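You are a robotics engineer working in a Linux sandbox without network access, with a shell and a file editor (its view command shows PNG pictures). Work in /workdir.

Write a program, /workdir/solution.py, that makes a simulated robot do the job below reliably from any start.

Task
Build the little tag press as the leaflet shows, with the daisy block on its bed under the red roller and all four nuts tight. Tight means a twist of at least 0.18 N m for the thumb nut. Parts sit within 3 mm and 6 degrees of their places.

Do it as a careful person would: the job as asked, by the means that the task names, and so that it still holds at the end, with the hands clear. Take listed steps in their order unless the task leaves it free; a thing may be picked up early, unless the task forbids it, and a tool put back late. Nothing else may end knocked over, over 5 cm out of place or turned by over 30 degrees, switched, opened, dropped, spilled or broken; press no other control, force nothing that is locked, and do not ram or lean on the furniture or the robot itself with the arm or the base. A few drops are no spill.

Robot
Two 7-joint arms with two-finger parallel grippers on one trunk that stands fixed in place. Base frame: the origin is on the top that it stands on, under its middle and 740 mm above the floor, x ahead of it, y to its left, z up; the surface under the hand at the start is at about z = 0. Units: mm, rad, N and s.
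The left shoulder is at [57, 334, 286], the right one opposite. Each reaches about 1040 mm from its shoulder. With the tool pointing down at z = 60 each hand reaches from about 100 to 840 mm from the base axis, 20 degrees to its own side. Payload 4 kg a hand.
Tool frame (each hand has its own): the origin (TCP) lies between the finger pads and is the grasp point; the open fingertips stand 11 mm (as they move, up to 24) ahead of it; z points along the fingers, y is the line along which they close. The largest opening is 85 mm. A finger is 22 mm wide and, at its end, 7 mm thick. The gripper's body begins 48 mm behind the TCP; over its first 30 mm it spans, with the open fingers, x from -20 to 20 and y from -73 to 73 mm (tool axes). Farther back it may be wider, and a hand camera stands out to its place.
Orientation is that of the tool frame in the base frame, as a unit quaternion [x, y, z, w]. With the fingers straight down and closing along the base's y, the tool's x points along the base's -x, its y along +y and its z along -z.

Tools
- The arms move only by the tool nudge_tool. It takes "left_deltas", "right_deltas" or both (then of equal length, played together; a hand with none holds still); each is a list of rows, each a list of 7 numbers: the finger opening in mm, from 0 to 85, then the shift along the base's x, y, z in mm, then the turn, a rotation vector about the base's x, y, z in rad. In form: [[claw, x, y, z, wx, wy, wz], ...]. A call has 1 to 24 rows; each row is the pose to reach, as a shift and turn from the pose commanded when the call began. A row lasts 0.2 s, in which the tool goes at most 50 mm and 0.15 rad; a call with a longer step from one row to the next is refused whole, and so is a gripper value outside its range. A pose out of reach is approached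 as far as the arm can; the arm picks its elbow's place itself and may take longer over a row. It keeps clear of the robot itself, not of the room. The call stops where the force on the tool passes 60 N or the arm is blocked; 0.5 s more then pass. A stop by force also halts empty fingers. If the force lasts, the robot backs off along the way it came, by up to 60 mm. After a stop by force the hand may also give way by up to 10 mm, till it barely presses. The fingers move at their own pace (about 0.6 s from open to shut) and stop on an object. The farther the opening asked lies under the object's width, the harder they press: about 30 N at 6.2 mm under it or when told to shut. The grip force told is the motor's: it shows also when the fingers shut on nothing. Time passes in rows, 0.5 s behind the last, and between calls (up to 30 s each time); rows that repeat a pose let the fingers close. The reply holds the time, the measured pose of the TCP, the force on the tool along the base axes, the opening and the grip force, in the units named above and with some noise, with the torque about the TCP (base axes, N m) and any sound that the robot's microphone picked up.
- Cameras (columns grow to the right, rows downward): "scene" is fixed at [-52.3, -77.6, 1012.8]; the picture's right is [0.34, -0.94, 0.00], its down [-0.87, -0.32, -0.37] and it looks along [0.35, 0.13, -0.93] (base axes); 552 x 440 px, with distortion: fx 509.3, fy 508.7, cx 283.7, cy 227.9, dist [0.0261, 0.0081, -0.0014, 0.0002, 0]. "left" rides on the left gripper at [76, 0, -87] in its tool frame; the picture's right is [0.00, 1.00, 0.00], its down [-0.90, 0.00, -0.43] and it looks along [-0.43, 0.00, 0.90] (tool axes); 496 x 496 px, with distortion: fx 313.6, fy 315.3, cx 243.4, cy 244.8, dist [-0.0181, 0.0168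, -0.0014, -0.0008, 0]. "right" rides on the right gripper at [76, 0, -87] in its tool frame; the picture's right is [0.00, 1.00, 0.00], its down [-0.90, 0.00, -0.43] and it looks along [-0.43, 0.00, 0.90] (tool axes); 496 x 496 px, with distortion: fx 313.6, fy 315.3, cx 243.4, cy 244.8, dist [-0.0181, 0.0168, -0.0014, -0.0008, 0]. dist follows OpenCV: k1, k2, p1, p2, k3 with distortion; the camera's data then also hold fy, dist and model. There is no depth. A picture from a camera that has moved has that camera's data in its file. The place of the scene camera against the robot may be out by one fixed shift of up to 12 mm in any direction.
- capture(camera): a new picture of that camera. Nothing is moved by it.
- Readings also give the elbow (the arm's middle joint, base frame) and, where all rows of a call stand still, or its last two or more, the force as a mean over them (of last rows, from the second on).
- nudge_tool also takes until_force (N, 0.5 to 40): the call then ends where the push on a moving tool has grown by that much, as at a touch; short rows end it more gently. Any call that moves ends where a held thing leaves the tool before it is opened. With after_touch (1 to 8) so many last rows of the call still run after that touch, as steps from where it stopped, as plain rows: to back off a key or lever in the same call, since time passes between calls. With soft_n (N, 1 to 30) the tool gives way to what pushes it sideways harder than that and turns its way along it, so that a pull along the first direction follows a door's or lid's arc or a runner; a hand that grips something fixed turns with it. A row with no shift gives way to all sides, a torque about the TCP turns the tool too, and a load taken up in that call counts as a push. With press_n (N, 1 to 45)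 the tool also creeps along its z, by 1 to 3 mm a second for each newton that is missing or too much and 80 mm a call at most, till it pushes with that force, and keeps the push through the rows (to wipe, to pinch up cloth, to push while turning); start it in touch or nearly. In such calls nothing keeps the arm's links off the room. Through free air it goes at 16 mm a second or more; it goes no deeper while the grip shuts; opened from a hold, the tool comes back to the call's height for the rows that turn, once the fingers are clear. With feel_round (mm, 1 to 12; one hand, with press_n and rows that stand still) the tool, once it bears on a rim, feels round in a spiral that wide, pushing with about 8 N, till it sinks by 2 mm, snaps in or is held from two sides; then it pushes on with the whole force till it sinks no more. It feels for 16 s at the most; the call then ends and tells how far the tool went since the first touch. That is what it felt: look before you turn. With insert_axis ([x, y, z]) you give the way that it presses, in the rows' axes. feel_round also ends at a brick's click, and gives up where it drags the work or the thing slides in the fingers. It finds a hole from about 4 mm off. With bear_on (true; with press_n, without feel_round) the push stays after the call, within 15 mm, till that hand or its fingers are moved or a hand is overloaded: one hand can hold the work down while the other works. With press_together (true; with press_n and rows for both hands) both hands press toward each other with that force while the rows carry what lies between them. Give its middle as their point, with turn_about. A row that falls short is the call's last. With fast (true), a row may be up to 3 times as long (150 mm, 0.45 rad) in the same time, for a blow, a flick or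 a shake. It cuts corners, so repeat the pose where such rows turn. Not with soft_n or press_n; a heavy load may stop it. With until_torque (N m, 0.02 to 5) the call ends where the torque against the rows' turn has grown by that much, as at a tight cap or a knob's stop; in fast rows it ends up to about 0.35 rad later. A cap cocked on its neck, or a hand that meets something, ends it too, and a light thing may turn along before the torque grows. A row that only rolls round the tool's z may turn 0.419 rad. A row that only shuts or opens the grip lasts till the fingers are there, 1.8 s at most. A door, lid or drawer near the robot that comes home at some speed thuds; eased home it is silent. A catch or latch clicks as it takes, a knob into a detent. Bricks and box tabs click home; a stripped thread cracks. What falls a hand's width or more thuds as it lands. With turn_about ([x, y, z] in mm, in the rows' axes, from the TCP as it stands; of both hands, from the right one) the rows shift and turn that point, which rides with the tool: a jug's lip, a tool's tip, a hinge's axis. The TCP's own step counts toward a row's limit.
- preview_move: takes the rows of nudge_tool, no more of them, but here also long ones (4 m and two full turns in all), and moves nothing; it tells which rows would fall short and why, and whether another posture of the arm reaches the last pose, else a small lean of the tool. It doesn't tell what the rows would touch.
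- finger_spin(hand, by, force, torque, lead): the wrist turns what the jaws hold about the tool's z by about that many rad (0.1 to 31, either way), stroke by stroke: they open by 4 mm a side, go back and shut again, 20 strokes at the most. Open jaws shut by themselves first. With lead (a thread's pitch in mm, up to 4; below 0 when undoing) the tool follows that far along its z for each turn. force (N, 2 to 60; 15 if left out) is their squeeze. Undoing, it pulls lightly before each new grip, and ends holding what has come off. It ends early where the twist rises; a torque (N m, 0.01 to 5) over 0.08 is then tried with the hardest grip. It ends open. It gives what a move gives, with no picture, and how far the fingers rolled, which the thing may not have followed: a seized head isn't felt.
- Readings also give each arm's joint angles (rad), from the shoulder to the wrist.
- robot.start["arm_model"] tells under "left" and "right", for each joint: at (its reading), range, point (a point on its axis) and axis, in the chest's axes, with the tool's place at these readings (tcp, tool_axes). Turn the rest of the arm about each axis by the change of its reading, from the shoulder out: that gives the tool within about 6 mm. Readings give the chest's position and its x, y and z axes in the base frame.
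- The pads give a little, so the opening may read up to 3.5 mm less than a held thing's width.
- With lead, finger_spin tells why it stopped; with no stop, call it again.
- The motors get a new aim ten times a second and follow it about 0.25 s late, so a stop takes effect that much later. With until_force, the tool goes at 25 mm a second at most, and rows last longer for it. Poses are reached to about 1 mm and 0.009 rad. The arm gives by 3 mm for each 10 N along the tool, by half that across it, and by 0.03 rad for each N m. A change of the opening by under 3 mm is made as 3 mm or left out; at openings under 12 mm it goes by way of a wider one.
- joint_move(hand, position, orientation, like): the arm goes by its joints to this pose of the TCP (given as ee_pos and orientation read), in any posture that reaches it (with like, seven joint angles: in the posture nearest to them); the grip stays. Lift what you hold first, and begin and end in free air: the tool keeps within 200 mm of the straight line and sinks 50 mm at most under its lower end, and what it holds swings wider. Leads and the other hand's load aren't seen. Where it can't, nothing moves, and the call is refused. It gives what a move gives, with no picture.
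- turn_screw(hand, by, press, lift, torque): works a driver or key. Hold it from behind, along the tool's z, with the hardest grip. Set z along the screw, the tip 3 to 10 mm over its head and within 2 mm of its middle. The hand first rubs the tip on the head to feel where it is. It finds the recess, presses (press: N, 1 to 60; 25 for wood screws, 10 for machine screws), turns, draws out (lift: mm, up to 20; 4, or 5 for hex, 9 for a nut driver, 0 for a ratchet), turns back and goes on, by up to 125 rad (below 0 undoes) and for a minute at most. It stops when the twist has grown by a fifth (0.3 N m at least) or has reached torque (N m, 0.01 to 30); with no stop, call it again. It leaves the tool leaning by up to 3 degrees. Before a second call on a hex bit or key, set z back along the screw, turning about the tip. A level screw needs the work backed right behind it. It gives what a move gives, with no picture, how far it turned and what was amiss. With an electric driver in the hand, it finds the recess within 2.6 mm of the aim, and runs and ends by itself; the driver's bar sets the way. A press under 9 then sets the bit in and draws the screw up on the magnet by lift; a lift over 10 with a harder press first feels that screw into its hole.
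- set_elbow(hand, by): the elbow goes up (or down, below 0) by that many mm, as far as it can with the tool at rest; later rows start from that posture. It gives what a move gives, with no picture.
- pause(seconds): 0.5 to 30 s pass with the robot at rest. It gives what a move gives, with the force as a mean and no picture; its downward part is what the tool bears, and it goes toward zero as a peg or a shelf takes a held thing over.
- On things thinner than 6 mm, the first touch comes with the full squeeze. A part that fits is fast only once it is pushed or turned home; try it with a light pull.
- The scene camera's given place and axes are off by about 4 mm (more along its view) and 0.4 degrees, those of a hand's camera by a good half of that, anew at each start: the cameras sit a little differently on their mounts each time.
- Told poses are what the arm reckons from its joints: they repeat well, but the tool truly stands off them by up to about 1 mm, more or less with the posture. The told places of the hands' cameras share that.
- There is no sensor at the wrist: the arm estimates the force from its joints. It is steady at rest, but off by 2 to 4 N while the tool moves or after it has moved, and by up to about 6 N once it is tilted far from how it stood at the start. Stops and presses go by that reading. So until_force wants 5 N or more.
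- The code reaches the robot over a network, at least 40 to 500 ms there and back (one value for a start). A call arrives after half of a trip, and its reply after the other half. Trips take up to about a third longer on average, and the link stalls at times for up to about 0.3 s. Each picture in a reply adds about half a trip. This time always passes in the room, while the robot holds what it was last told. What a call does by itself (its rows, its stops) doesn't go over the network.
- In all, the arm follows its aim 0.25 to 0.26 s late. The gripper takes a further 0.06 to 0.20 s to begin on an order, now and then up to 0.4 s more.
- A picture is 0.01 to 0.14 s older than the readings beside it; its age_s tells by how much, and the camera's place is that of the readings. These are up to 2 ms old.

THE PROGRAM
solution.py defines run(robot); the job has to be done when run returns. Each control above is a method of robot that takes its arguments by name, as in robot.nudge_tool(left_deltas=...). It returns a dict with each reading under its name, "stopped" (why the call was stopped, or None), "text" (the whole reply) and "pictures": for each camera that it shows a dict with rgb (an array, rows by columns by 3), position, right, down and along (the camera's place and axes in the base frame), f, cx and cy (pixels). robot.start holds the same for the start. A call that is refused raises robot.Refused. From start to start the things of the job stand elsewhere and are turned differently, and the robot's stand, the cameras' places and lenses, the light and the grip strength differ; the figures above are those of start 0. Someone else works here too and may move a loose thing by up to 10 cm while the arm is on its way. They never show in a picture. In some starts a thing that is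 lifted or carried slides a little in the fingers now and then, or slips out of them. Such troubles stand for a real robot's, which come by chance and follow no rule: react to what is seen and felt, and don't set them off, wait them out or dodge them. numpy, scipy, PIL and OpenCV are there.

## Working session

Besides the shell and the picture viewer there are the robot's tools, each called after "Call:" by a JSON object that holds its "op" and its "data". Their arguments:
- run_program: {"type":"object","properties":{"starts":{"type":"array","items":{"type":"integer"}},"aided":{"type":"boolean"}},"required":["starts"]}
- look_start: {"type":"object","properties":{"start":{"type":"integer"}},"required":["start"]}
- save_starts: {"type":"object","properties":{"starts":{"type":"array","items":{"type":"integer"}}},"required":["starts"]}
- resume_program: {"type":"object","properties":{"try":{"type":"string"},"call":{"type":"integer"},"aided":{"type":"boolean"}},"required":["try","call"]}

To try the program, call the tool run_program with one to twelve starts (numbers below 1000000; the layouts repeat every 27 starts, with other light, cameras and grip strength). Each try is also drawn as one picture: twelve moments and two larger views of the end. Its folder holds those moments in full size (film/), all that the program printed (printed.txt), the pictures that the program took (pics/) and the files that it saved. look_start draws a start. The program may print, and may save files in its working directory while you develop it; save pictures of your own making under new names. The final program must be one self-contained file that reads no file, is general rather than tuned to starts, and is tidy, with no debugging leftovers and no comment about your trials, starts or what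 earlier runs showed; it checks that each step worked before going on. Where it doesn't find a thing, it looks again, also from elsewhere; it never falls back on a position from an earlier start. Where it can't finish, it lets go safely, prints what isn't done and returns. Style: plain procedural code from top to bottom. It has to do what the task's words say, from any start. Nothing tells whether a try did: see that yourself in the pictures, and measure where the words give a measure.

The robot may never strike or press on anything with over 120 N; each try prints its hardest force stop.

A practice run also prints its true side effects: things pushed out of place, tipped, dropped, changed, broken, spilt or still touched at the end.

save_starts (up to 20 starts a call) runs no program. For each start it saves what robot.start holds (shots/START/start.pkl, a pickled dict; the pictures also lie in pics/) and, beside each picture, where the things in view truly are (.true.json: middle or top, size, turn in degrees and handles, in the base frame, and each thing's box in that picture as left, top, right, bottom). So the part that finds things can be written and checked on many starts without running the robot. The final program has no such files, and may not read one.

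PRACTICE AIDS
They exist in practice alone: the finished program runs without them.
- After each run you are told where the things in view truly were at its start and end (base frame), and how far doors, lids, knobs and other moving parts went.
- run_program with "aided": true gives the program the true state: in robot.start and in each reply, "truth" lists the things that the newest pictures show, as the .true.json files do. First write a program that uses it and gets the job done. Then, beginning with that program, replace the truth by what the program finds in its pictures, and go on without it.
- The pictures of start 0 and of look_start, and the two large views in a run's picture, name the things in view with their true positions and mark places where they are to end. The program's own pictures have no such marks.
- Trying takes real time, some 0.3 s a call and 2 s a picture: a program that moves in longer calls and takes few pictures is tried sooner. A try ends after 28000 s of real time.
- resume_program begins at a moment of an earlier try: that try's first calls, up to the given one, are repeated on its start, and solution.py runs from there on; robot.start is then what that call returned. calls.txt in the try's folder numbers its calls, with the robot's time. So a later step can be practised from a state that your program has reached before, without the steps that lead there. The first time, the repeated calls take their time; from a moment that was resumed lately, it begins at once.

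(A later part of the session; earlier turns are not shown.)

```bash
cd /workdir && cat src/d_find.py src/e_arm.py src/f_room.py
```

```text
# ---------------------------------------------------------------- finding things in pictures

# Ranges of warmth, pinkness and brightness, as log ratios to the table's colour.
COLOURS = {
    "table": ((-0.08, 0.08), (-0.07, 0.07), (-0.7, 0.5)), "base": ((0.06, 0.3), (-0.08, 0.08), (-2, -0.25)),
    "frame": ((0.25, 0.88), (0.28, 1), (-1.3, 0.5)), "rubber": ((0.8, 1.6), (0.3, 0.9), (-1.5, 0.3)),
    "bearing": ((0.2, 0.58), (-0.16, 0.02), (-0.75, 0.6)), "pressure": ((0.13, 0.42), (-0.1, 0.1), (-2.5, -0.4)),
    "bar": ((0.09, 0.36), (-0.09, 0.07), (-0.45, 0.9)), "steel": ((0.09, 0.42), (-0.06, 0.17), (-0.7, 0.9)),
    "bed": ((0.16, 0.42), (-0.08, 0.05), (-0.05, 0.8)), "daisy": ((0.42, 1), (-0.27, -0.02), (-0.9, 0.4)),
    "nut": ((0.45, 2.2), (-1.2, -0.21), (-1.4, 0.8)),
}


def tones(view):
    """The picture as warmth, pinkness and brightness against the table, the bluest large thing in it."""
    if "tones" not in view:
        logs = np.log(view["image"] + 4)
        grid = np.mgrid[4:logs.shape[1]:8, 4:logs.shape[0]:8].reshape(2, -1).T
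        ground = on_level(view, grid, 0)
        near = (np.abs(ground[:, 0] - 435) < 430) & (np.abs(ground[:, 1]) < 600)
        shown = silhouette(view, view["blockers"])[grid[:, 1], grid[:, 0]] == 0
        colours = logs[grid[:, 1], grid[:, 0]][shown & near if (shown & near).sum() > 200 else shown]
        colours = colours[colours.mean(1) > np.percentile(colours.mean(1), 15)]
        order = np.argsort(colours[:, 2] - colours[:, 0])
        logs -= np.median(colours[order[int(0.75 * len(order)):int(0.97 * len(order))]], 0)
        view["tones"] = logs @ np.array([[1, 1, 1 / 3], [0, -2, 1 / 3], [-1, 1, 1 / 3]], np.float32)
    return view["tones"]


def colour_map(view, kind, others=()):
    """1 where the picture has this kind's colour, -1 where it has not, 0 where the fingers or these others show."""
    low, high = np.transpose(COLOURS[kind])
    mask = cv2.inRange(tones(view), low, high)
    if kind in ("base", "pressure"):
        mask |= cv2.inRange(tones(view), (-0.2, -0.15, -5), (0.45, 0.15, -0.9))
    result = cv2.medianBlur(mask, 3) / np.float32(127.5) - 1
    result[silhouette(view, [*view["blockers"], *others]) > 0] = 0
    return result


def window(view, colours, kind, frame, size=72):
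    """A small view round a thing, and the colour map as that view sees it."""
    middle = apply(frame, MODELS[kind]["middle"])
    scale = 0.3 * size * np.linalg.norm(middle - view["camera"][:3, 3]) / (view["focal"][0] * MODELS[kind]["radius"])
    offset = size / 2 - scale * project(view, middle)
    small = cv2.warpAffine(colours, np.c_[scale * np.eye(2), offset], (size, size))
    return {**view, "focal": view["focal"] * scale, "centre": view["centre"] * scale + offset, "rgb": small}, small


def stencil(view, kind, frame):
    """Weights that are positive on a thing's coloured body and negative on a rim round it."""
    solids = MODELS[kind]["solids"]
    inside = silhouette(view, [({"solids": solids[:1] if kind == "rubber" else solids}, frame)])
    rim = cv2.dilate(inside, np.ones((7, 7), np.uint8)) - inside
    return np.float32(0.6 * inside / max(inside.sum(), 1) - 0.4 * rim / max(rim.sum(), 1))


def colour_match(view, colours, kind, frame):
    small_view, small = window(view, colours, kind, frame)
    return float((stencil(small_view, kind, frame) * small).sum())


def slide_onto_colour(view, colours, kind, frame):
    """Shifts a thing level to where its silhouette best covers its colour. Returns the match and the pose."""
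    small_view, small = window(view, colours, kind, frame)
    scores = cv2.matchTemplate(np.pad(small, 14), stencil(small_view, kind, frame), cv2.TM_CCORR)
    _, best, _, corner = cv2.minMaxLoc(scores)
    middle = apply(frame, MODELS[kind]["middle"])
    moved = on_level(small_view, project(small_view, middle) + corner - 14, middle[2])[0]
    return best, pose(moved - middle) @ frame


def settle(view, kind, frame, others=(), slack=4.0, lean=1e-4):
    """Fits a resting thing to the picture. Returns its pose and the share of its edges that were found."""
    middle = pose(apply(frame, MODELS[kind]["middle"]))
    spin = 1e-4 if kind == "nut" and abs(frame[2, 2]) > 0.9 else slack / 40
    spread = (slack, slack, 0.02 + 30 * lean, lean, lean, spin)
    scale = view["focal"][0] / distance(middle, view["camera"])
    reach = np.clip(slack * scale, 2.5, 8)
    motion, share, count = fit(view, [(MODELS[kind], frame)], spread, middle, others,
                               (reach, 0.7 * reach, max(0.5 * reach, 2), 2, 2, 1.5))
    return motion @ frame, share * min(1, count / 40)


def patches(colours):
    """The area and centre of each coloured patch, also of those that hang on another by a thin neck."""
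    found = []
    for neck in (1, 5, 11):
        mask = cv2.morphologyEx(np.uint8(colours > 0), cv2.MORPH_OPEN, np.ones((neck, neck), np.uint8))
        _, _, boxes, centres = cv2.connectedComponentsWithStats(mask)
        for area, centre in zip(boxes[1:, 4], centres[1:]):
            if area > 25 and all(np.linalg.norm(centre - other) > 0.4 * area ** 0.5 for _, other in found):
                found.append((area, centre))
    return found


def sightings(view, kind, rests, others=(), wanted=lambda place: True):
    """Things of this kind that the picture may show, in these resting poses, as (merit, pose), the best first."""
    colours, shape = colour_map(view, kind, others), MODELS[kind]
    found = []
    for area, centre in patches(colours):
        for rest in rests:
            height = apply(rest, shape["middle"])[2]
            place = on_level(view, centre, height)[0]
            scale = view["focal"][0] / np.linalg.norm(place - view["camera"][:3, 3])
            if not (0.12 < area / (scale * shape["radius"]) ** 2 < 9 and wanted(place)):
                continue
            standing = abs(rest[2, 2]) > 0.9
            yaws = [0] if kind == "nut" and standing else np.arange(0, PI if standing else 2 * PI, PI / 12)
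            centred = pose(-apply(rest, shape["middle"])) @ rest
            tried = [slide_onto_colour(view, colours, kind, pose(place, yaw * UP) @ centred) for yaw in yaws]
            for match, frame in sorted(tried, key=lambda entry: -entry[0])[:2]:
                if match > 0.3:
                    frame = slide_onto_colour(view, colours, kind, frame)[1]
                    frame, share = settle(view, kind, frame, others)
                    found.append((share * colour_match(view, colours, kind, frame), frame))
    return sorted(found, key=lambda entry: -entry[0])


def well_shown(view, kind, frame, others=()):
    """Whether most of a thing would be in this picture."""
    points = apply(frame, MODELS[kind]["edges"][::7, :3])
    shown = in_picture(view, project(view, points)) & ((points - view["camera"][:3, 3]) @ view["camera"][:3, 2] > 30)
    return shown.mean() > 0.7 and (shown & ~hidden(points, view["camera"][:3, 3], [*view["blockers"], *others])).mean() > 0.7


def best_sightings(views, kind, rests, others=(), wanted=lambda place: True):
    """The sightings of a kind in several pictures, each judged in all pictures that should show it."""
    found = sorted((entry for view in views for entry in sightings(view, kind, rests, others, wanted)),
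                   key=lambda entry: -entry[0])
    colours = [colour_map(view, kind, others) for view in views]
    judged = []
    for merit, frame in found:
        if merit < 0.35 * found[0][0] or any(distance(frame, other) < 15 for _, other in judged):
            continue
        merits = [merit]
        for view, colour in zip(views, colours):
            if well_shown(view, kind, frame, others):
                fitted, share = settle(view, kind, frame, others)
                merits.append(max(share * colour_match(view, colour, kind, fitted), 0))
        judged.append(((max(merits) + sum(merits[1:]) / (len(merits) - 0.5)) / 2, frame))
    return sorted(judged, key=lambda entry: -entry[0])


def seen_through(views, points):
    """For each point: 1 if some picture shows the table behind it, -1 if they show only other things, else 0."""
    bare, covered = np.zeros(points.shape[:-1], bool), np.zeros(points.shape[:-1], bool)
    for view in views:
        pixels = project(view, points)
        ahead = (points - view["camera"][:3, 3]) @ view["camera"][:3, 2] > 50
        colour = sample(colour_map(view, "table"), pixels) * (in_picture(view, pixels) & ahead)
        bare |= colour > 0.5
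        covered |= colour < -0.5
    return np.where(bare, 1, -covered.astype(int))


def cell_of(points):
    """The indices into the ground map of these places."""
    cells = np.round((np.asarray(points)[..., :2] - GROUND[0, 0, :2]) / CELL).astype(int)
    return tuple(np.moveaxis(np.clip(cells, 0, np.array(GROUND.shape[:2]) - 1), -1, 0))


def find_leaflet(views, base):
    """The pose of the leaflet's foot edge, x pointing away from the base, which it faces."""
    ranges = np.arange(0, 2 * PI, 0.05), np.arange(90, 450, 8), np.arange(-450, 451, 12)
    yaws, ahead, aside = (axis.ravel() for axis in np.meshgrid(*ranges))
    forward = np.c_[np.cos(yaws), np.sin(yaws)]
    sideways = forward[:, ::-1] * (-1, 1)
    feet = base[:2, 3] + ahead[:, None] * forward + aside[:, None] * sideways
    scores = np.zeros(len(feet))
    for height in (0, 80, 160):
        clear = seen_through(views, GROUND + height * UP)
        probes = [(14, y, -1) for y in range(-195, 196, 39)] + [(-14, y, 1) for y in range(-195, 196, 39)]
        probes += [(x, a * y, sign) for x in (14, 35) for a in BOTH for y, sign in ((196, -1), (226, 1))]
        for x, y, sign in probes:
            scores += sign * clear[cell_of(feet + (x + height * LEAFLET_LEAN) * forward + y * sideways)]
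    best = scores.argmax()
    rough = flat(*feet[best], yaws[best])
    near = sorted(views, key=lambda view: len(visible_edges(view, MODELS["leaflet"], rough)))[-3:]
    offsets = itertools.product((0, 10, 20), (-14, 0, 14), (-0.04, 0, 0.04), near)
    fitted = [settle(view, "leaflet", rough @ flat(x, y, yaw), slack=8)[0] for x, y, yaw, view in offsets]
    return max(fitted, key=lambda frame: sum(settle(view, "leaflet", frame, slack=2)[1] for view in near))


CELL = 5
GROUND = np.dstack([*np.mgrid[-150:1100:CELL, -800:800:CELL], np.zeros((1250 // CELL, 1600 // CELL))])
LEAFLET_LEAN = 150 / 263


# ---------------------------------------------------------------- the arms

UPPER_ARM, FOREARM, WRIST = 420.8, 314.4, 309.5
SIDE = {"left": 1, "right": -1}
SWIVELS = (0.3, 0.0, 0.6, -0.3)


def shoulder(hand):
    point = state["start"]["arm_model"][hand]["point"]
    return np.add(state["start"]["chest position"], (point[0][0], point[0][1], point[1][2]))


def euler_angles(matrices):
    return [np.arctan2(matrices[:, 1, 2], matrices[:, 0, 2]), np.arccos(np.clip(matrices[:, 2, 2], -1, 1)),
            np.arctan2(matrices[:, 2, 1], -matrices[:, 2, 0])]


def swivelled(hand, tools, swivel):
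    """For tool poses with the elbow swung outward by swivel: joint angles, elbow, and room to the joints' limits."""
    side, root = SIDE[hand], shoulder(hand)
    lines = tools[:, :3, 3] - WRIST * tools[:, :3, 2] - root
    span = np.linalg.norm(lines, axis=1, keepdims=True)
    length, lines = np.clip(span, 150, UPPER_ARM + FOREARM - 1), unit(lines)
    along = (UPPER_ARM ** 2 - FOREARM ** 2 + length ** 2) / (2 * length)
    upward = unit(UP - lines[:, 2:] * lines)
    outward = np.cos(swivel) * upward + np.sin(swivel) * side * np.cross(upward, lines)
    upper = (along * lines + np.sqrt(UPPER_ARM ** 2 - along ** 2) * outward) / UPPER_ARM
    lower = (length * lines - UPPER_ARM * upper) / FOREARM
    hinge = unit(np.cross(upper, lower))
    first = euler_angles(np.stack([np.cross(hinge, upper), hinge, upper], 2))
    last = euler_angles(np.stack([np.cross(hinge, lower), hinge, lower], 1) @ tools[:, :3, :3] * (-1, -1, 1))
    bend = np.arccos(np.clip((upper * lower).sum(1), -1, 1))
    joints = np.column_stack([*first, bend, *last]) * (-side, 1, side, 1, side, 1, side)
    low, high = np.transpose(state["start"]["arm_model"][hand]["range"])
    stretch = (UPPER_ARM + FOREARM - 8 - span[:, 0]) / 100
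    return joints, root + UPPER_ARM * upper, np.minimum(np.minimum(joints - low, high - joints).min(1), stretch)


def postures(hand, tools):
    """The roomiest posture for each tool pose: joint angles, elbow, and room to the limits (below 0: out of reach)."""
    tools = np.reshape(tools, (-1, 4, 4))
    joints, elbows, rooms = map(np.array, zip(*(swivelled(hand, tools, swivel) for swivel in SWIVELS)))
    best = np.minimum(rooms, 0.25).argmax(0), np.arange(len(tools))
    return joints[best], elbows[best], np.minimum(rooms[best], rooms[1, :] + 0.2)


def command(name, **arguments):
    reply = getattr(state["robot"], name)(**arguments)
    if "left_ee_pos" in reply:
        state["reply"] = reply
        if state["load"] and ("left the tool" in str(reply["stopped"]) or reading(state["hand"], "opening") < 8):
            raise Slipped
    return reply


def reading(hand, name):
    return state["reply"][f"{hand}_{name}"]


def tool_pose(hand):
    return pose(reading(hand, "ee_pos"), Rotation.from_quat(reading(hand, "orientation")).as_rotvec())


def look(hand):
    picture = command("capture", camera=hand)["pictures"][hand]
    return {**hand_view(picture, reading(hand, "ee_pos"), reading(hand, "opening"), state["mount"][hand]), "hand": hand}


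def swing_to(hand, tool):
    """Goes by the joints to a pose high in free air. Tells whether the tool came there."""
    try:
        command("joint_move", hand=hand, position=tool[:3, 3].tolist(), like=postures(hand, tool)[0][0].tolist(),
                orientation=Rotation.from_matrix(tool[:3, :3]).as_quat().tolist())
    except state["robot"].Refused:
        return False
    return distance(tool_pose(hand), tool) < 15


def between(start, end, parts):
    """Poses at these parts of the straight way from start to end."""
    turn, shift, attitude = turn_between(start, end), end[:3, 3] - start[:3, 3], pose(-start[:3, 3]) @ start
    return [pose(start[:3, 3] + shift * part, turn * part) @ attitude for part in parts]


def as_rows(start, poses, claw):
    return [[float(claw), *(goal[:3, 3] - start[:3, 3]).tolist(), *turn_between(start, goal).tolist()] for goal in poses]


def in_steps(poses, step, turn):
    """Evenly spaced poses along these corners, at most step mm and turn rad apart."""
    spans = [max(distance(a, b) / step, np.linalg.norm(turn_between(a, b)) / turn, 1e-6) for a, b in zip(poses, poses[1:])]
    marks = np.interp(np.linspace(0, sum(spans), int(sum(spans)) + 2)[1:], np.cumsum([0, *spans]), range(len(poses)))
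    legs = np.minimum(marks.astype(int), len(spans) - 1)
    return [between(poses[leg], poses[leg + 1], [mark - leg])[0] for leg, mark in zip(legs, marks)]


def move(hand, goals, step=40.0, **options):
    """Goes through these poses in straight lines. Tells whether the tool came to the last one."""
    poses = [tool_pose(hand)]
    poses += in_steps([*poses, *goals], step, 0.125)
    while len(poses) > 1:
        count = 1 + sum(1 for _ in itertools.takewhile(
            lambda tool: np.linalg.norm(turn_between(poses[0], tool)) < 1.6, poses[2:24]))
        rows = as_rows(poses[0], poses[1:count + 1] + [poses[count]], state["claw"][hand])
        reply = command("nudge_tool", **{hand + "_deltas": rows}, **options)
        poses = poses[count:]
        off = inverse(poses[0]) @ tool_pose(hand)
        if reply["stopped"] or distance(off, pose()) > 5 or np.linalg.norm(turn_between(off, pose())) > 0.06:
            note("move ends", extras(reply), vec(off))  #DEV
            return False
        if not options and step > 30:
            raise_elbow(hand)
    return True


def raise_elbow(hand):
    """Brings the elbow, which sinks as the tool turns, back to the height that the plans count on."""
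    sunk = postures(hand, tool_pose(hand))[1][0, 2] - reading(hand, "elbow")[2]
    if sunk > 45:
        before = tool_pose(hand), np.array(reading(hand, "elbow")), state["reply"]["t"]  #DEV
        command("set_elbow", hand=hand, by=float(sunk))
        note("elbow up", sunk, np.array(reading(hand, "elbow")) - before[1], vec(inverse(before[0]) @ tool_pose(hand)), state["reply"]["t"] - before[2])  #DEV


def set_claw(hand, opening):
    state["claw"][hand] = float(np.clip(opening, 0, 85))
    command("nudge_tool", **{hand + "_deltas": [[state["claw"][hand], 0, 0, 0, 0, 0, 0]]})
    return reading(hand, "opening")


# ---------------------------------------------------------------- keeping clear of things

# The hand behind its fingers, as boxes in the tool frame (x, y and z ranges), mirrored in y.
HAND_BOXES = [((-41, 41), (0, 41), (-160, -72)), ((-58, 0), (0, 23), (-123, -82)), ((0, 103), (0, 19), (-118, -80)),
              ((0, 88), (0, 48), (-181, -132)), ((-49, 49), (0, 49), (-350, -160))]
LINK_RADIUS = 52


def place_of(part):
    return part["pose"] if part["seat"] is None else state["press"] @ part["seat"]


def press_things(but=None):
    built = [part for part in state["parts"] if part["seat"] is not None and part is not but]
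    return [(MODELS["base"], state["press"])] + [(MODELS[part["kind"]], place_of(part)) for part in built]


def loose_things(but=None):
    loose = [part for part in state["parts"] if part["seat"] is None and part["pose"] is not None and part is not but]
    return [(MODELS[part["kind"]], part["pose"]) for part in loose]


def known_things(but=None):
    return press_things(but) + loose_things(but) + state["fixed"]


def parked(hand):
    return pointing_down(250, SIDE[hand] * 600, 430, SIDE[hand] * 3.6)


def obstacles(hand, things):
    """Spheres (x, y, z, radius) that cover these things and the other arm, which is parked while this one moves."""
    other = HANDS[hand == "left"]
    tool = parked(other)
    joints = [shoulder(other), postures(other, tool)[1][0], apply(tool, (0, 0, -WRIST)), apply(tool, (0, 0, -60))]
    arm = np.vstack([np.linspace(start, end, 10) for start, end in zip(joints, joints[1:])])
    points = np.vstack([state["fence"], *(apply(frame, shape["cloud"]) for shape, frame in things)])
    spheres = np.vstack([np.c_[points, np.full(len(points), 0.5)], np.c_[arm, np.repeat((60, 60, 105), 10)]])
    return spheres, cKDTree(points)


def around(room, point, reach):
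    """The spheres of a room that may lie within reach of a point."""
    spheres, tree = room
    return np.vstack([spheres[tree.query_ball_point(point, reach, return_sorted=False)], spheres[tree.n:]])


@functools.cache
def hand_boxes(opening):
    inner, tip = opening / 2, fingertip(opening)
    boxes = np.array([((-11, 11), (inner, inner + 7.5), (tip - 38, tip)),
                      ((-14, 14), (inner, inner + 21), (tip - 55, tip - 22)),
                      ((-21, 21), (0, min(74, inner + 48)), (-100, tip - 52)), *HAND_BOXES])
    return boxes.mean(2), (boxes[..., 1] - boxes[..., 0]) / 2


def box_gap(points, radii, middles, halves):
    """How near these spheres come to these boxes."""
    outside = np.maximum(np.abs(points[:, None] - middles) - halves, 0)
    return (np.sqrt((outside ** 2).sum(2)) - radii[:, None]).min(initial=30.0)


def lowest(tools, opening):
    """The height of the hand's lowest corner, for each tool pose."""
    middles, halves = hand_boxes(opening)
    slopes = tools[..., 2, :3]
    corners = slopes[..., [0, 2]] @ middles[:, [0, 2]].T - np.abs(slopes[..., 1:2]) * middles[:, 1] - np.abs(slopes) @ halves.T
    return tools[..., 2, 3] + corners.min(-1)


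def part_gap(kind, frame, room):
    shape = MODELS[kind]
    spheres = around(room, apply(frame, shape["middle"]), shape["radius"] + 30)
    local = (spheres[:, :3] - frame[:3, 3]) @ frame[:3, :3]
    return box_gap(local, spheres[:, 3], shape["middle"][None], shape["half"][None])


def clearance(hand, tool, elbow, opening, room, load=None):
    """How near the hand, the forearm and a load (its kind, and its pose in the tool frame) come to anything."""
    root, wrist = shoulder(hand), apply(tool, (0, 0, -WRIST))
    upper_arm = [[*(root + part * (elbow - root)), LINK_RADIUS] for part in (0.2, 0.4, 0.6)]
    spheres = np.vstack([around(room, apply(tool, (0, 0, -160)), 225), upper_arm])
    local = (spheres[:, :3] - tool[:3, 3]) @ tool[:3, :3]
    local[:, 1] = np.abs(local[:, 1])
    near = np.all(np.abs(local - (20, 0, -160)) < (110, 105, 220) + spheres[:, 3:], axis=1)
    gap = box_gap(local[near], spheres[near, 3], *hand_boxes(opening))
    spheres = around(room, (elbow + wrist) / 2, 200)
    along = np.clip((spheres[:, :3] - elbow) @ (wrist - elbow) / FOREARM ** 2, 0, 1)[:, None]
    apart = np.linalg.norm(spheres[:, :3] - elbow - along * (wrist - elbow), axis=1) - spheres[:, 3] - LINK_RADIUS
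    return min(gap, apart.min(), part_gap(load[0], tool @ load[1], room) if load else gap)


def underside(tools, opening, load):
    """The height of the lowest point of the hand and its load."""
    heights = lowest(tools, opening)
    if load is None:
        return heights
    corners = apply(load[1], MODELS[load[0]]["corners"])
    return np.minimum(heights, tools[..., 2, 3] + (tools[..., 2, :3] @ corners.T).min(-1))


def way_grid(hand, start, goal):
    """Tool poses by progress, height and sidestep: the tool circles its shoulder and turns as its wrist allows."""
    root, ends = shoulder(hand)[:2], (start, goal)
    offsets = np.array([end[:2, 3] for end in ends]) - root
    radii, bearings = np.linalg.norm(offsets, axis=1), np.arctan2(offsets[:, 1], offsets[:, 0])
    tilts = [Rotation.align_vectors([end[:3, 2]], [-UP])[0] for end in ends]
    yaws = [yaw_of(tilt.inv().as_matrix() @ end[:3, :3]) for tilt, end in zip(tilts, ends)]
    roll = postures(hand, goal)[0][0, 6] - reading(hand, "joint angles")[6]
    expected = bearings[1] - bearings[0] - SIDE[hand] * roll
    turn = expected + wrap(yaws[1] - yaws[0] - expected)
    length = np.hypot(radii[1] - radii[0], radii.max() * (bearings[1] - bearings[0]))
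    parts = np.linspace(0, 1, 3 + int(max(length / 25, abs(turn) / 0.18, (tilts[0].inv() * tilts[1]).magnitude() / 0.08)))
    leans = np.outer(1 - parts, tilts[0].as_rotvec()) + np.outer(parts, tilts[1].as_rotvec())
    headings = Rotation.from_rotvec(np.outer(yaws[0] + parts * turn, UP)) * Rotation.from_rotvec((PI, 0, 0))
    grid = np.tile(np.eye(4), (len(parts), len(WAY_HEIGHTS), len(WAY_SIDES), 1, 1))
    grid[..., :3, :3] = (Rotation.from_rotvec(leans) * headings).as_matrix()[:, None, None]
    radius = np.interp(parts, (0, 1), radii)[:, None, None] + WAY_SIDES
    bearing = np.interp(parts, (0, 1), bearings)[:, None, None]
    grid[..., 0, 3], grid[..., 1, 3] = root[0] + radius * np.cos(bearing), root[1] + radius * np.sin(bearing)
    grid[..., 2, 3] = WAY_HEIGHTS[:, None]
    return grid


def find_way(hand, start, goal, opening, load=None):
    """A clear way between two tool poses, high enough to pass over any loose part but no higher, or None."""
    room, grid = obstacles(hand, known_things()), way_grid(hand, start, goal)
    shape, grid = grid.shape[:3], grid.reshape(-1, 4, 4)
    first, last = (np.ravel_multi_index((step, np.abs(WAY_HEIGHTS - end[2, 3]).argmin(), np.abs(WAY_SIDES).argmin()), shape)
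                   for step, end in ((0, start), (shape[0] - 1, goal)))
    grid[first], grid[last] = start, goal
    _, elbows, slack = postures(hand, grid)
    heights = underside(grid, opening, load)
    floor = 14 + max([30] + [apply(frame, thing["corners"])[:, 2].max() for thing, frame in loose_things()])
    tolls = 1 + heights / (100 if load else 400) + 20 * np.maximum(0.25 - slack, 0)
    usable = (slack > min(0.05, slack[first], slack[last]) - 0.01) & (heights > min(8, heights[first] - 1))
    nodes, links = np.indices(shape).reshape(3, -1).T, []
    for shift in itertools.product((0, 1), (-1, 0, 1), (-1, 0, 1)):
        source = np.flatnonzero(usable & np.all((nodes + shift >= 0) & (nodes + shift < shape), axis=1))
        target = np.ravel_multi_index((nodes[source] + shift).T, shape)
        too_low = (np.minimum(heights[source], heights[target]) < floor) & bool(shift[0] or shift[2])
        links.append(np.array([np.linalg.norm(shift) * (tolls[target] + 12 * too_low), source, target])[:, usable[target]])
    lengths, source, target = np.hstack(links)
    graph = csr_matrix((lengths, (source.astype(int), target.astype(int))), (len(grid), len(grid)))
    to_go = dijkstra(graph.T, indices=last)
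    end_gaps = {end: clearance(hand, grid[end], elbows[end], opening, room, load) for end in (first, last)}
    queue, came_from, tried = [(0.0, 0.0, first, None)], {}, set()
    while queue and last not in came_from:
        _, cost, node, previous = heapq.heappop(queue)
        if node in tried or np.isinf(to_go[node]):
            continue
        tried.add(node)
        needed = min(22, *(gap - 1 + 0.1 * distance(grid[node], grid[end]) for end, gap in end_gaps.items()))
        if node in end_gaps or clearance(hand, grid[node], elbows[node], opening, room, load) > max(needed, 1):
            came_from[node] = previous
            span = slice(graph.indptr[node], graph.indptr[node + 1])
            for new, length in zip(graph.indices[span].tolist(), graph.data[span].tolist()):
                if new not in tried:
                    heapq.heappush(queue, (cost + length + 1.4 * to_go[new], cost + length, new, node))
    way = [last] if last in came_from else []
    while way and way[-1] != first:
        way.append(came_from[way[-1]])
    return list(grid[way[::-1]]) or None


WAY_HEIGHTS = np.arange(30.0, 500, 22)
WAY_SIDES = np.arange(-250.0, 301, 25)
```

```bash
cd /workdir && cat src/g_grips.py src/h_search.py
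```

```text
# ---------------------------------------------------------------- choosing grips

X, Y = np.eye(3)[:2]
SPOKES = [np.array([c, s, 0]) for c, s in circle(12)[:6]]

# The leaflet's steps: the kind of part and its seats in the base plate's frame.
STEPS = [
    ("frame", [flat(0, b * STUD[1], 0, 17) for b in BOTH]),
    ("steel", [flat(0, 0, PI / 2, 37)]),
    ("bed", [flat(0, 0, 0, 52)]),
    ("daisy", [flat(0, 0, 0, 62)]),
    ("bearing", [flat(0, b * STUD[1], 0, 47) for b in BOTH]),
    ("rubber", [flat(0, 0, PI / 2, 96)]),
    ("pressure", [flat(0, b * STUD[1], 0, 97.5) for b in BOTH]),
    ("bar", [flat(0, b * STUD[1], 0, 117) for b in BOTH]),
    ("nut", [flat(a * STUD[0], b * STUD[1], 0, 127) for a, b in ((1, 1), (-1, -1), (1, -1), (-1, 1))]),
]

# The height of a part's origin at which it begins to engage with the press.
ENTRY = {"frame": 138, "steel": 123, "bed": 60, "daisy": 66, "bearing": 117, "rubber": 123, "pressure": 117,
         "bar": 138, "nut": 138}

# Grips from above that leave the fingers room on the press: closing line, width, and where the fingertips are.
SEAT_GRIPS = {
    "frame": [(X, 74, (0, 0, 75))], "steel": [(Y, 29, (0, 0, -7))], "rubber": [(Y, 32, (0, 0, -7))],
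    "bed": [(X, 57, (0, 0, 10.7))], "daisy": [(X, 50, (0, 0, 6))], "bearing": [(Y, 22, (0, 0, 36))],
    "pressure": [(Y, 22, (0, 0, 10.5))], "bar": [(Y, 16, (0, 0, 2))], "nut": [(spoke, 26, (0, 0, 5)) for spoke in SPOKES],
}

# Pinches that serve from any side, to fetch a part or to stand it up: closing line, width and the point held.
PINCHES = {
    "frame": [(X, 74, (0, 0, 62)), (X, 74, (0, 0, 80)), (Y, 16, (24, 0, 85)), (Y, 16, (-24, 0, 85))],
    "steel": [(Y, 29, (0, 0, 0))], "rubber": [(Y, 32, (0, 0, 0))],
    "bed": [(Y, 56, (x, 0, 5)) for x in (0, -30, 30)], "daisy": [(X, 50, (0, 0, 8)), (Y, 38, (0, 0, 8))],
    "bearing": [(Y, 22, (0, 0, 28)), (X, 30, (0, 0, 28))], "pressure": [(Y, 22, (0, 0, 10)), (X, 30, (0, 0, 10))],
    "bar": [(Y, 16, (0, 0, 5)), (X, 74, (0, 0, 5))], "nut": [(spoke, 26, (0, 0, 10)) for spoke in SPOKES],
}

# The sides on which a part can lie, besides its foot.
SIDES_DOWN = {"frame": [(0, 1, 0.06), X], "steel": [], "rubber": [], "bed": [UP], "daisy": [UP, X, Y],
              "bearing": [Y, X, UP], "pressure": [Y, X, UP], "bar": [Y], "nut": [UP, Y]}

BACK_OFF = 70
RELAY_COST = 25


def resting_poses(kind):
    turns = [pose(turn=Rotation.align_vectors([-UP], [down])[0].as_rotvec()) for down in (-UP, *SIDES_DOWN[kind])]
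    return [raised(turn, -apply(turn, MODELS[kind]["corners"])[:, 2].min()) for turn in turns]


def grip_pose(closing, approach, width, tips):
    result = pose(tips - fingertip(width) * approach)
    result[:3, :3] = np.column_stack([np.cross(closing, approach), closing, approach])
    return result


@functools.cache
def grips(kind):
    """All grips on a kind of part: tool poses in its frame, widths, costs, and which of them serve on the press."""
    rows = [(grip_pose(a * closing, -UP, width, np.array(tips)), width, 0, True)
            for closing, width, tips in SEAT_GRIPS[kind] for a in BOTH]
    angles = np.radians(np.add.outer((0, 90, 180, 270), (0, 10, 20, 35, 45, 55, 70, 80))).ravel()
    cloud = MODELS[kind]["cloud"]
    for (closing, width, point), a, angle, depth in itertools.product(PINCHES[kind], BOTH, angles, (-4, -1, 2, 5, 10)):
        approach = apply(pose(turn=closing * angle), -UP)
        grip = grip_pose(a * closing, approach, width, point + depth * approach)
        local = apply(inverse(grip), cloud)
        local[:, 1] = np.abs(local[:, 1])
        if box_gap(local, np.zeros(len(local)), *(half[2:] for half in hand_boxes(width))) > 4:
            off_centre = np.linalg.norm(point - MODELS[kind]["middle"])
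            rows.append((grip, width, 3 + 0.7 * max(0, 7 - depth) + 0.12 * off_centre, False))
    return [np.array(column) for column in zip(*rows)]


def backed_off(tool, length=BACK_OFF):
    return tool @ pose((0, 0, -length))


def open_width(width):
    return min(85, width + 13)


def strain(hand, *tools):
    """A cost for how near these poses bring the arm to its limits; infinite where one is out of reach."""
    slack = np.min([postures(hand, each)[2] for each in tools], axis=0)
    return np.where(slack > 0.04, 30 * np.maximum(0.3 - slack, 0) + 2 * np.maximum(0.6 - slack, 0), np.inf)


def reach_costs(kind, place):
    """For each hand and grip, the cost of using it on a part at this place, not counting things in the way."""
    poses, widths, base_costs, _ = grips(kind)
    tools, costs = place @ poses, np.full((len(HANDS), len(poses)), np.inf)
    tilt = np.arccos(np.clip(-tools[:, 2, 2], -1, 1))
    usable = (tilt < 1.03) & (np.abs(tools[:, 2, 1]) < 0.45)
    for width in np.unique(widths):
        usable[widths == width] &= lowest(tools[widths == width], width) > 0.9
    for row, hand in enumerate(HANDS if usable.any() else ()):
        some = tools[usable]
        costs[row, usable] = (base_costs + 5 * tilt)[usable] + strain(hand, some, backed_off(some), raised(some, 40))
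    return costs


def grip_gap(hand, tool, width, room):
    """The least clearance of the hand on its way in to a grip and up from it."""
    tools = np.array([tool, *(backed_off(tool, length) for length in (15, 40, BACK_OFF)), raised(tool, 30)])
    gaps = []
    for each, elbow, opening in zip(tools, postures(hand, tools)[1], [open_width(width)] * 4 + [width]):
        gaps.append(clearance(hand, each, elbow, opening, room))
        if gaps[-1] < 0.3:
            break
    return min(gaps)


def seat_choices(hand, kind, seat, in_hand):
    """The equal ways round in which a held part can go into its seat, as (cost, seat), the best first."""
    turns = 12 if kind == "nut" else 2
    seats = np.array([seat @ flat(0, 0, 2 * PI * k / turns) for k in range(turns)])
    tools = state["press"] @ seats @ inverse(in_hand)
    costs = strain(hand, tools, raised(tools, max(ENTRY[kind], 130) + 30 - seat[2, 3]))
    room = obstacles(hand, state["fixed"])
    gaps = np.array([clearance(hand, tool, elbow, 85, room) for tool, elbow in zip(tools, postures(hand, tools)[1])])
    costs += np.where(gaps > 8, 0.2 * np.maximum(30 - gaps, 0), np.inf)
    return [(costs[k], seats[k]) for k in np.argsort(costs) if np.isfinite(costs[k])]


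def free_spots(part, place):
    """A few bare places on the table, well apart, where a part can be set down on its way to the press."""
    points = np.vstack([apply(frame, shape["cloud"])[:, :2] for shape, frame in known_things(part)])
    spots = GROUND[::4, ::4, :2].reshape(-1, 2)
    room = np.minimum(state["bare"][cell_of(spots)], cKDTree(points).query(spots)[0])
    room -= np.linalg.norm(MODELS[part["kind"]]["half"][:2])
    costs = np.linalg.norm(spots - state["press"][:2, 3], axis=1) - 5 * np.minimum(room, 70)
    costs += 0.5 * np.linalg.norm(spots - place[:2, 3], axis=1)
    for hand in HANDS:
        costs += np.clip(np.abs(np.linalg.norm(spots - shoulder(hand)[:2], axis=1) - 470) - 170, 0, 60) * 3
    chosen = []
    for k in np.argsort(costs):
        if room[k] > 18 and len(chosen) < 10 and all(np.linalg.norm(spots[k] - other) > 90 for other in chosen):
            chosen.append(spots[k])
    return chosen


def relay_places(part, place):
    kind = part["kind"]
    rests = [rest for rest in resting_poses(kind) if rest[2, 2] > place[2, 2] - 0.5]
    return [flat(*spot, yaw) @ pose(-apply(rest, MODELS[kind]["middle"]) * (1, 1, 0)) @ rest
            for spot in free_spots(part, place) for yaw in np.arange(12) * PI / 6 for rest in rests]


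def cheapest_chain(costs, seat_costs):
    """The cheapest way from place 0 to the seat, as its cost and its (place, grip) pairs.

    costs holds, for each place, the cost of each grip there; seat_costs that of seating with each grip.
    """
    value = seat_costs
    for _ in range(4):
        to_go = (costs + value).min(1) + RELAY_COST
        to_go[0] = np.inf
        value = np.minimum(seat_costs, (costs + to_go[:, None]).min(0))
    chain, place = [], 0
    while len(chain) < 12:
        grip = (costs[place] + value).argmin()
        chain.append((place, grip))
        if seat_costs[grip] <= value[grip]:
            break
        place = (costs[:, grip] + to_go).argmin()
        chain.append((place, grip))
    return (costs[0] + value).min(), chain


def plan_grip(part, seat, relay):
    """How best to take a part: hand, grip, width and, where it can't go straight to its seat, a place to set it down."""
    kind = part["kind"]
    poses, widths, _, serves = grips(kind)
    places = [place_of(part), *(relay_places(part, place_of(part)) if relay else ())]
    room = {hand: obstacles(hand, known_things(part)) for hand in HANDS}
    seat_costs = np.full((len(HANDS), len(poses)), np.inf)
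    for (row, hand), k in itertools.product(enumerate(HANDS), np.flatnonzero(serves)):
        seat_costs[row, k] = min([cost for cost, _ in seat_choices(hand, kind, seat, inverse(poses[k]))], default=np.inf)
    costs = np.array([reach_costs(kind, place).ravel() for place in places])
    checked = np.zeros(costs.shape, bool)
    for hand, tool in part["failed"]:
        alike = np.linalg.norm(((places[0] @ poses - tool) * (60, 60, 60, 0.3))[:, :3], axis=(1, 2)) < 12
        costs[0].reshape(len(HANDS), -1)[HANDS.index(hand), alike] += 12
    while True:
        total, chain = cheapest_chain(costs, seat_costs.ravel())
        unchecked = [link for link in chain if not checked[link]]
        if np.isinf(total) or not unchecked:
            break
        if len(places) > 1 and not checked[0].any():
            unchecked = [(0, grip) for grip in np.flatnonzero(np.isfinite(costs[0]))]
        for place, grip in unchecked:
            hand, k = HANDS[grip // len(poses)], grip % len(poses)
            gap = grip_gap(hand, places[place] @ poses[k], widths[k], room[hand])
            if place == 0:
                costs[place, grip] += 0.8 * max(12 - gap, 0) + 1.5 * (hand != state["hand"]) if gap > 0.3 else np.inf
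            else:
                costs[place, grip] += 0 if gap > 10 else np.inf
            checked[place, grip] = True
    if np.isinf(total):
        return None
    row, k = divmod(chain[0][1], len(poses))
    return {"cost": total, "hand": HANDS[row], "grip": poses[k], "width": widths[k], "part": part,
            "relay": places[chain[1][0]] if len(chain) > 1 else None}


# ---------------------------------------------------------------- getting about and looking round

KIT = {"frame": 2, "rubber": 1, "steel": 1, "bed": 1, "daisy": 1, "bearing": 2, "nut": 4, "pressure": 2, "bar": 2}
ON_REST = {"steel": 21, "rubber": 22}
LOOKOUTS = [(330, 120, 430, 3.14), (520, 60, 400, -0.2), (600, 330, 380, 0.1), (330, 400, 430, 0.2)]
FURNITURE_HEIGHT = 320
SURE = 0.31


def load_pose():
    return tool_pose(state["hand"]) @ state["load"][1]


def follow(hand, goal):
    start = tool_pose(hand)
    if np.linalg.norm((goal - start)[:2, 3]) < 12 and np.linalg.norm(turn_between(start, goal)) < 0.25:
        return move(hand, [goal])
    opening = round(reading(hand, "opening") if state["load"] else state["claw"][hand])
    way = find_way(hand, start, goal, opening, state["load"])
    note("way", hand, way and len(way), way and max(tool[2, 3] for tool in way))  #DEV
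    return way is not None and move(hand, way[1:])


def aloft(hand, tool):
    """An easy pose high above this one."""
    root = shoulder(hand)[:2]
    offset = tool[:2, 3] - root
    upright = Rotation.align_vectors([-UP], [tool[:3, 2]])[0].as_matrix() @ tool[:3, :3]
    place = root + unit(offset) * np.clip(np.linalg.norm(offset), 300, 560)
    return pointing_down(*place, 410, yaw_of(upright) + PI)


def travel(hand, goal):
    """Takes a hand, and what it holds, to a pose by a clear way. Tells whether it came there."""
    if hand != state["hand"]:
        if not travel(state["hand"], parked(state["hand"])):
            raise Unfinished("one arm can't make way for the other")
        state["hand"] = hand
    if follow(hand, goal):
        return True
    if state["reply"]["stopped"]:
        return False
    note("by the joints")  #DEV
    return follow(hand, aloft(hand, tool_pose(hand))) and swing_to(hand, aloft(hand, goal)) and follow(hand, goal)


def scenery(but=None):
    """The known things that can hide others from a camera: the press first, the load last."""
    held = [(MODELS[state["load"][0]], load_pose())] if state["load"] else []
    return press_things(but) + loose_things(but) + state["fixed"][:1] + held


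def viewpoints(point, away, seen_from):
    """Hands and tool poses whose camera looks at a point from that far, the best first."""
    choices = []
    for hand in [state["hand"]] if state["load"] else HANDS:
        room = obstacles(hand, known_things())
        for yaw, lean in itertools.product(np.arange(12) * PI / 6, (0, -0.3, 0.3)):
            tool = pointing_down(0, 0, 0, yaw) @ pose(turn=(0, lean, 0))
            eye = point - away * tool[:3, :3] @ unit(MOUNT[:3, 2] - 0.12 * MOUNT[:3, 1])
            tool[:3, 3] = eye - tool[:3, :3] @ MOUNT[:3, 3]
            cost = strain(hand, tool)[0] + 4 * (hand != state["hand"]) + 3 * abs(lean)
            cost += np.linalg.norm(turn_between(tool_pose(hand), tool))
            cost += sum(12 * max(0, 1 - np.linalg.norm(eye - other) / (0.7 * away)) for other in seen_from)
            if np.isfinite(cost) and clearance(hand, tool, postures(hand, tool)[1][0], 85, room, state["load"]) > 20:
                choices.append((cost + 6 * hidden(point[None] + 15 * UP, eye, scenery())[0], hand, tool))
    return [choice[1:] for choice in sorted(choices, key=lambda choice: choice[0])]


def look_at(point, away, count, earlier=()):
    """Pictures of a place, each from a side that the others don't show."""
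    views = []
    for _ in range(count):
        seen_from = [view["camera"][:3, 3] for view in [*earlier, *views]]
        for hand, tool in viewpoints(np.array(point, float), away, seen_from)[:3]:
            if not state["load"]:
                state["claw"][hand] = 85
            if travel(hand, tool):
                views.append(look(hand))
                break
    return views


def survey():
    """Pictures of the whole table from both hands, which begin high up and end parked."""
    views = []
    for hand in HANDS[::-1]:
        lookouts = [pointing_down(x, SIDE[hand] * y, z, SIDE[hand] * yaw) for x, y, z, yaw in LOOKOUTS]
        views += [look(hand) for tool in [*lookouts, parked(hand)] if swing_to(hand, tool)]
        if distance(tool_pose(hand), parked(hand)) > 15:
            raise Unfinished("an arm can't be parked")
    return views


def mount_cameras(views):
    """Measures how each camera sits on its hand, and corrects these views by it."""
    for hand in HANDS:
        own = [view for view in views if view["hand"] == hand]
        mounts = [mount for mount, _ in sorted(map(calibrate, own), key=lambda entry: -entry[1])[:3]]
        state["mount"][hand] = min(mounts, key=lambda mount: sum(distance(mount, other) for other in mounts))
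        note("mount", hand, [mount[:3, 3].round(2).tolist() for mount in mounts])  #DEV
        for view in own:
            view["camera"] = view["tool"] @ state["mount"][hand]


def map_table(views):
    """Notes the table's outline, and fences off the furniture beyond it. Returns where the table shows bare."""
    bare = cv2.morphologyEx(np.uint8(seen_through(views, GROUND) > 0), cv2.MORPH_OPEN, np.ones((5, 5), np.uint8))
    _, labels, boxes, _ = cv2.connectedComponentsWithStats(bare)
    outline = np.zeros_like(bare)
    cv2.fillConvexPoly(outline, cv2.convexHull(cv2.findNonZero(np.uint8(labels == 1 + boxes[1:, 4].argmax()))), 1)
    state["table"] = outline > 0
    beyond = CELL * cv2.distanceTransform(1 - outline, cv2.DIST_L2, 5)[::5, ::5]
    wall = GROUND[::5, ::5][(beyond > 25) & (beyond < 60)]
    points = [wall + height * UP for height in range(0, FURNITURE_HEIGHT, 25)]
    state["fence"] = np.vstack([*points, GROUND[::5, ::5][beyond > 25] + FURNITURE_HEIGHT * UP])
    return bare > 0


def on_table(place):
    return -60 < place[0] < 1000 and abs(place[1]) < 720 and state["table"][cell_of(place)]


def before_leaflet(place):
    ahead, aside, _ = apply(inverse(state["fixed"][0][1]), place)
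    return on_table(place) and (ahead < 0 or ahead < 260 and abs(aside) > 210)


def find_kit(views):
    """Finds the base, the leaflet and the parts, and notes how much bare table there is round each place."""
    bare = map_table(views)
    bases = best_sightings(views, "base", [pose()], wanted=on_table)
    if not bases:
        raise Unfinished("the base isn't to be seen")
    state["press"] = bases[0][1]
    leaflet = find_leaflet(views, state["press"])
    state["fixed"] = [(MODELS["leaflet"], leaflet), (MODELS["stand"], pose()), (MODELS["easels"], leaflet)]
    for kind, count in KIT.items():
        found = best_sightings(views, kind, [pose((0, 0, ON_REST.get(kind, 0)))], scenery(), before_leaflet)
        note("found", kind, [(round(merit, 2), vec(frame)[[0, 1, 5]].round().tolist()) for merit, frame in found[:count + 1]])  #DEV
        places = [frame for merit, frame in found if merit > 0.7 * SURE][:count]
        state["parts"] += [{"kind": kind, "pose": frame, "seat": None, "failed": []}
                           for frame in places + [None] * (count - len(places))]
        for frame in places:
            bare |= np.linalg.norm(GROUND[..., :2] - frame[:2, 3], axis=2) < MODELS[kind]["radius"] + 15
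    rollers = [part["pose"] for part in state["parts"] if part["kind"] in ON_REST and part["pose"] is not None]
    if len(rollers) == 2 and distance(*rollers) < 80:
        state["fixed"].append((MODELS["rest"], flat(*np.mean(rollers, 0)[:2, 3], yaw_of(rollers[0]))))
    bare &= apply(inverse(leaflet), GROUND)[..., 0] < 200
    state["bare"] = CELL * cv2.distanceTransform(np.pad(np.uint8(bare), 1), cv2.DIST_L2, 5)[1:-1, 1:-1]


def first_look():
    for hand in HANDS:
        move(hand, [raised(tool_pose(hand), 400 - tool_pose(hand)[2, 3])])
    if not swing_to("left", parked("left")):
        raise Unfinished("an arm can't be parked")
    views = survey()
    mount_cameras(views)
    find_kit(views)


def confirm(view, part):
    """Measures a loose part again. Tells whether the picture shows it where it was thought to be."""
    kind, others = part["kind"], scenery(part)
    colours = colour_map(view, kind)
    guesses = [part["pose"], slide_onto_colour(view, colours, kind, part["pose"])[1]]
    frame, share = max((settle(view, kind, guess, others, 3) for guess in guesses), key=lambda entry: entry[1])
    frame, share = settle(view, kind, frame, others, 1.5)
    match = colour_match(view, colours, kind, frame)
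    note("confirm", kind, vec(inverse(part["pose"]) @ frame), share, match)  #DEV
    keep("confirm", view, [(kind, frame)])  #DEV
    if share + 0.3 * match < 0.62:
        return False
    part["pose"] = frame
    return True


def hunt(part, near):
    """Looks for a part that isn't where it was: round a place first, then over the whole table."""
    kind, views, checked = part["kind"], [], []
    part["pose"] = None
    rests = resting_poses(kind) + ([pose((0, 0, ON_REST[kind]))] if kind in ON_REST else [])
    for stage in range(4):
        if near is not None and stage < 2:
            views += look_at((*near[:2], 0), 300 + 100 * stage, 2, views)
        elif stage == 2:
            state["claw"].update(left=85, right=85)
            views += survey() if travel(state["hand"], parked(state["hand"])) else []
        elif stage == 3:
            views += look_at(state["press"][:3, 3], 380, 4)
        found = best_sightings(views, kind, rests, scenery(), before_leaflet)
        note("hunt", kind, stage, [(round(merit, 2), vec(frame).round().tolist()) for merit, frame in found[:3]])  #DEV
        for merit, frame in found[:2]:
            if merit > 0.5 * SURE and all(distance(frame, other) > 40 for other in checked):
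                checked.append(frame)
                close = look_at(frame[:3, 3], 220, 2)
                again = best_sightings(close, kind, rests, scenery(), lambda place: np.linalg.norm(place - frame[:3, 3]) < 90)
                note("close", [(round(merit, 2), vec(frame).round().tolist()) for merit, frame in again[:3]])  #DEV
                if again and again[0][0] > SURE:
                    part["pose"] = again[0][1]
                    return
    raise Unfinished(f"a {NAMES[kind]} can't be found")


def measure_press(view, slack=3.0):
    """Measures the press again. Tells whether the picture shows it where it was thought to be."""
    things = press_things()
    spread = (slack, slack, 0.1, 1e-4, 1e-4, slack / 100)
    motion, share, count = fit(view, things, spread, others=scenery()[len(things):])
    note("press", vec(inverse(state["press"]) @ motion @ state["press"]), share, count)  #DEV
    if share > 0.4:
        moved = motion @ state["press"]
        state["press"] = flat(*moved[:2, 3], yaw_of(moved))
    return share > 0.4


def find_press():
    """Looks for the press where it isn't found in its place."""
    views, old = [], state["press"]
    for _ in range(3):
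        views += look_at(old[:3, 3], 400, 1, views)
        for _, frame in best_sightings(views, "base", [pose()], wanted=before_leaflet)[:3]:
            state["press"] = frame if abs(wrap(yaw_of(frame) - yaw_of(old))) < PI / 2 else frame @ flat(0, 0, PI)
            if measure_press(views[-1], 5):
                return
        state["press"] = old
    raise Unfinished("the press can't be found")
```

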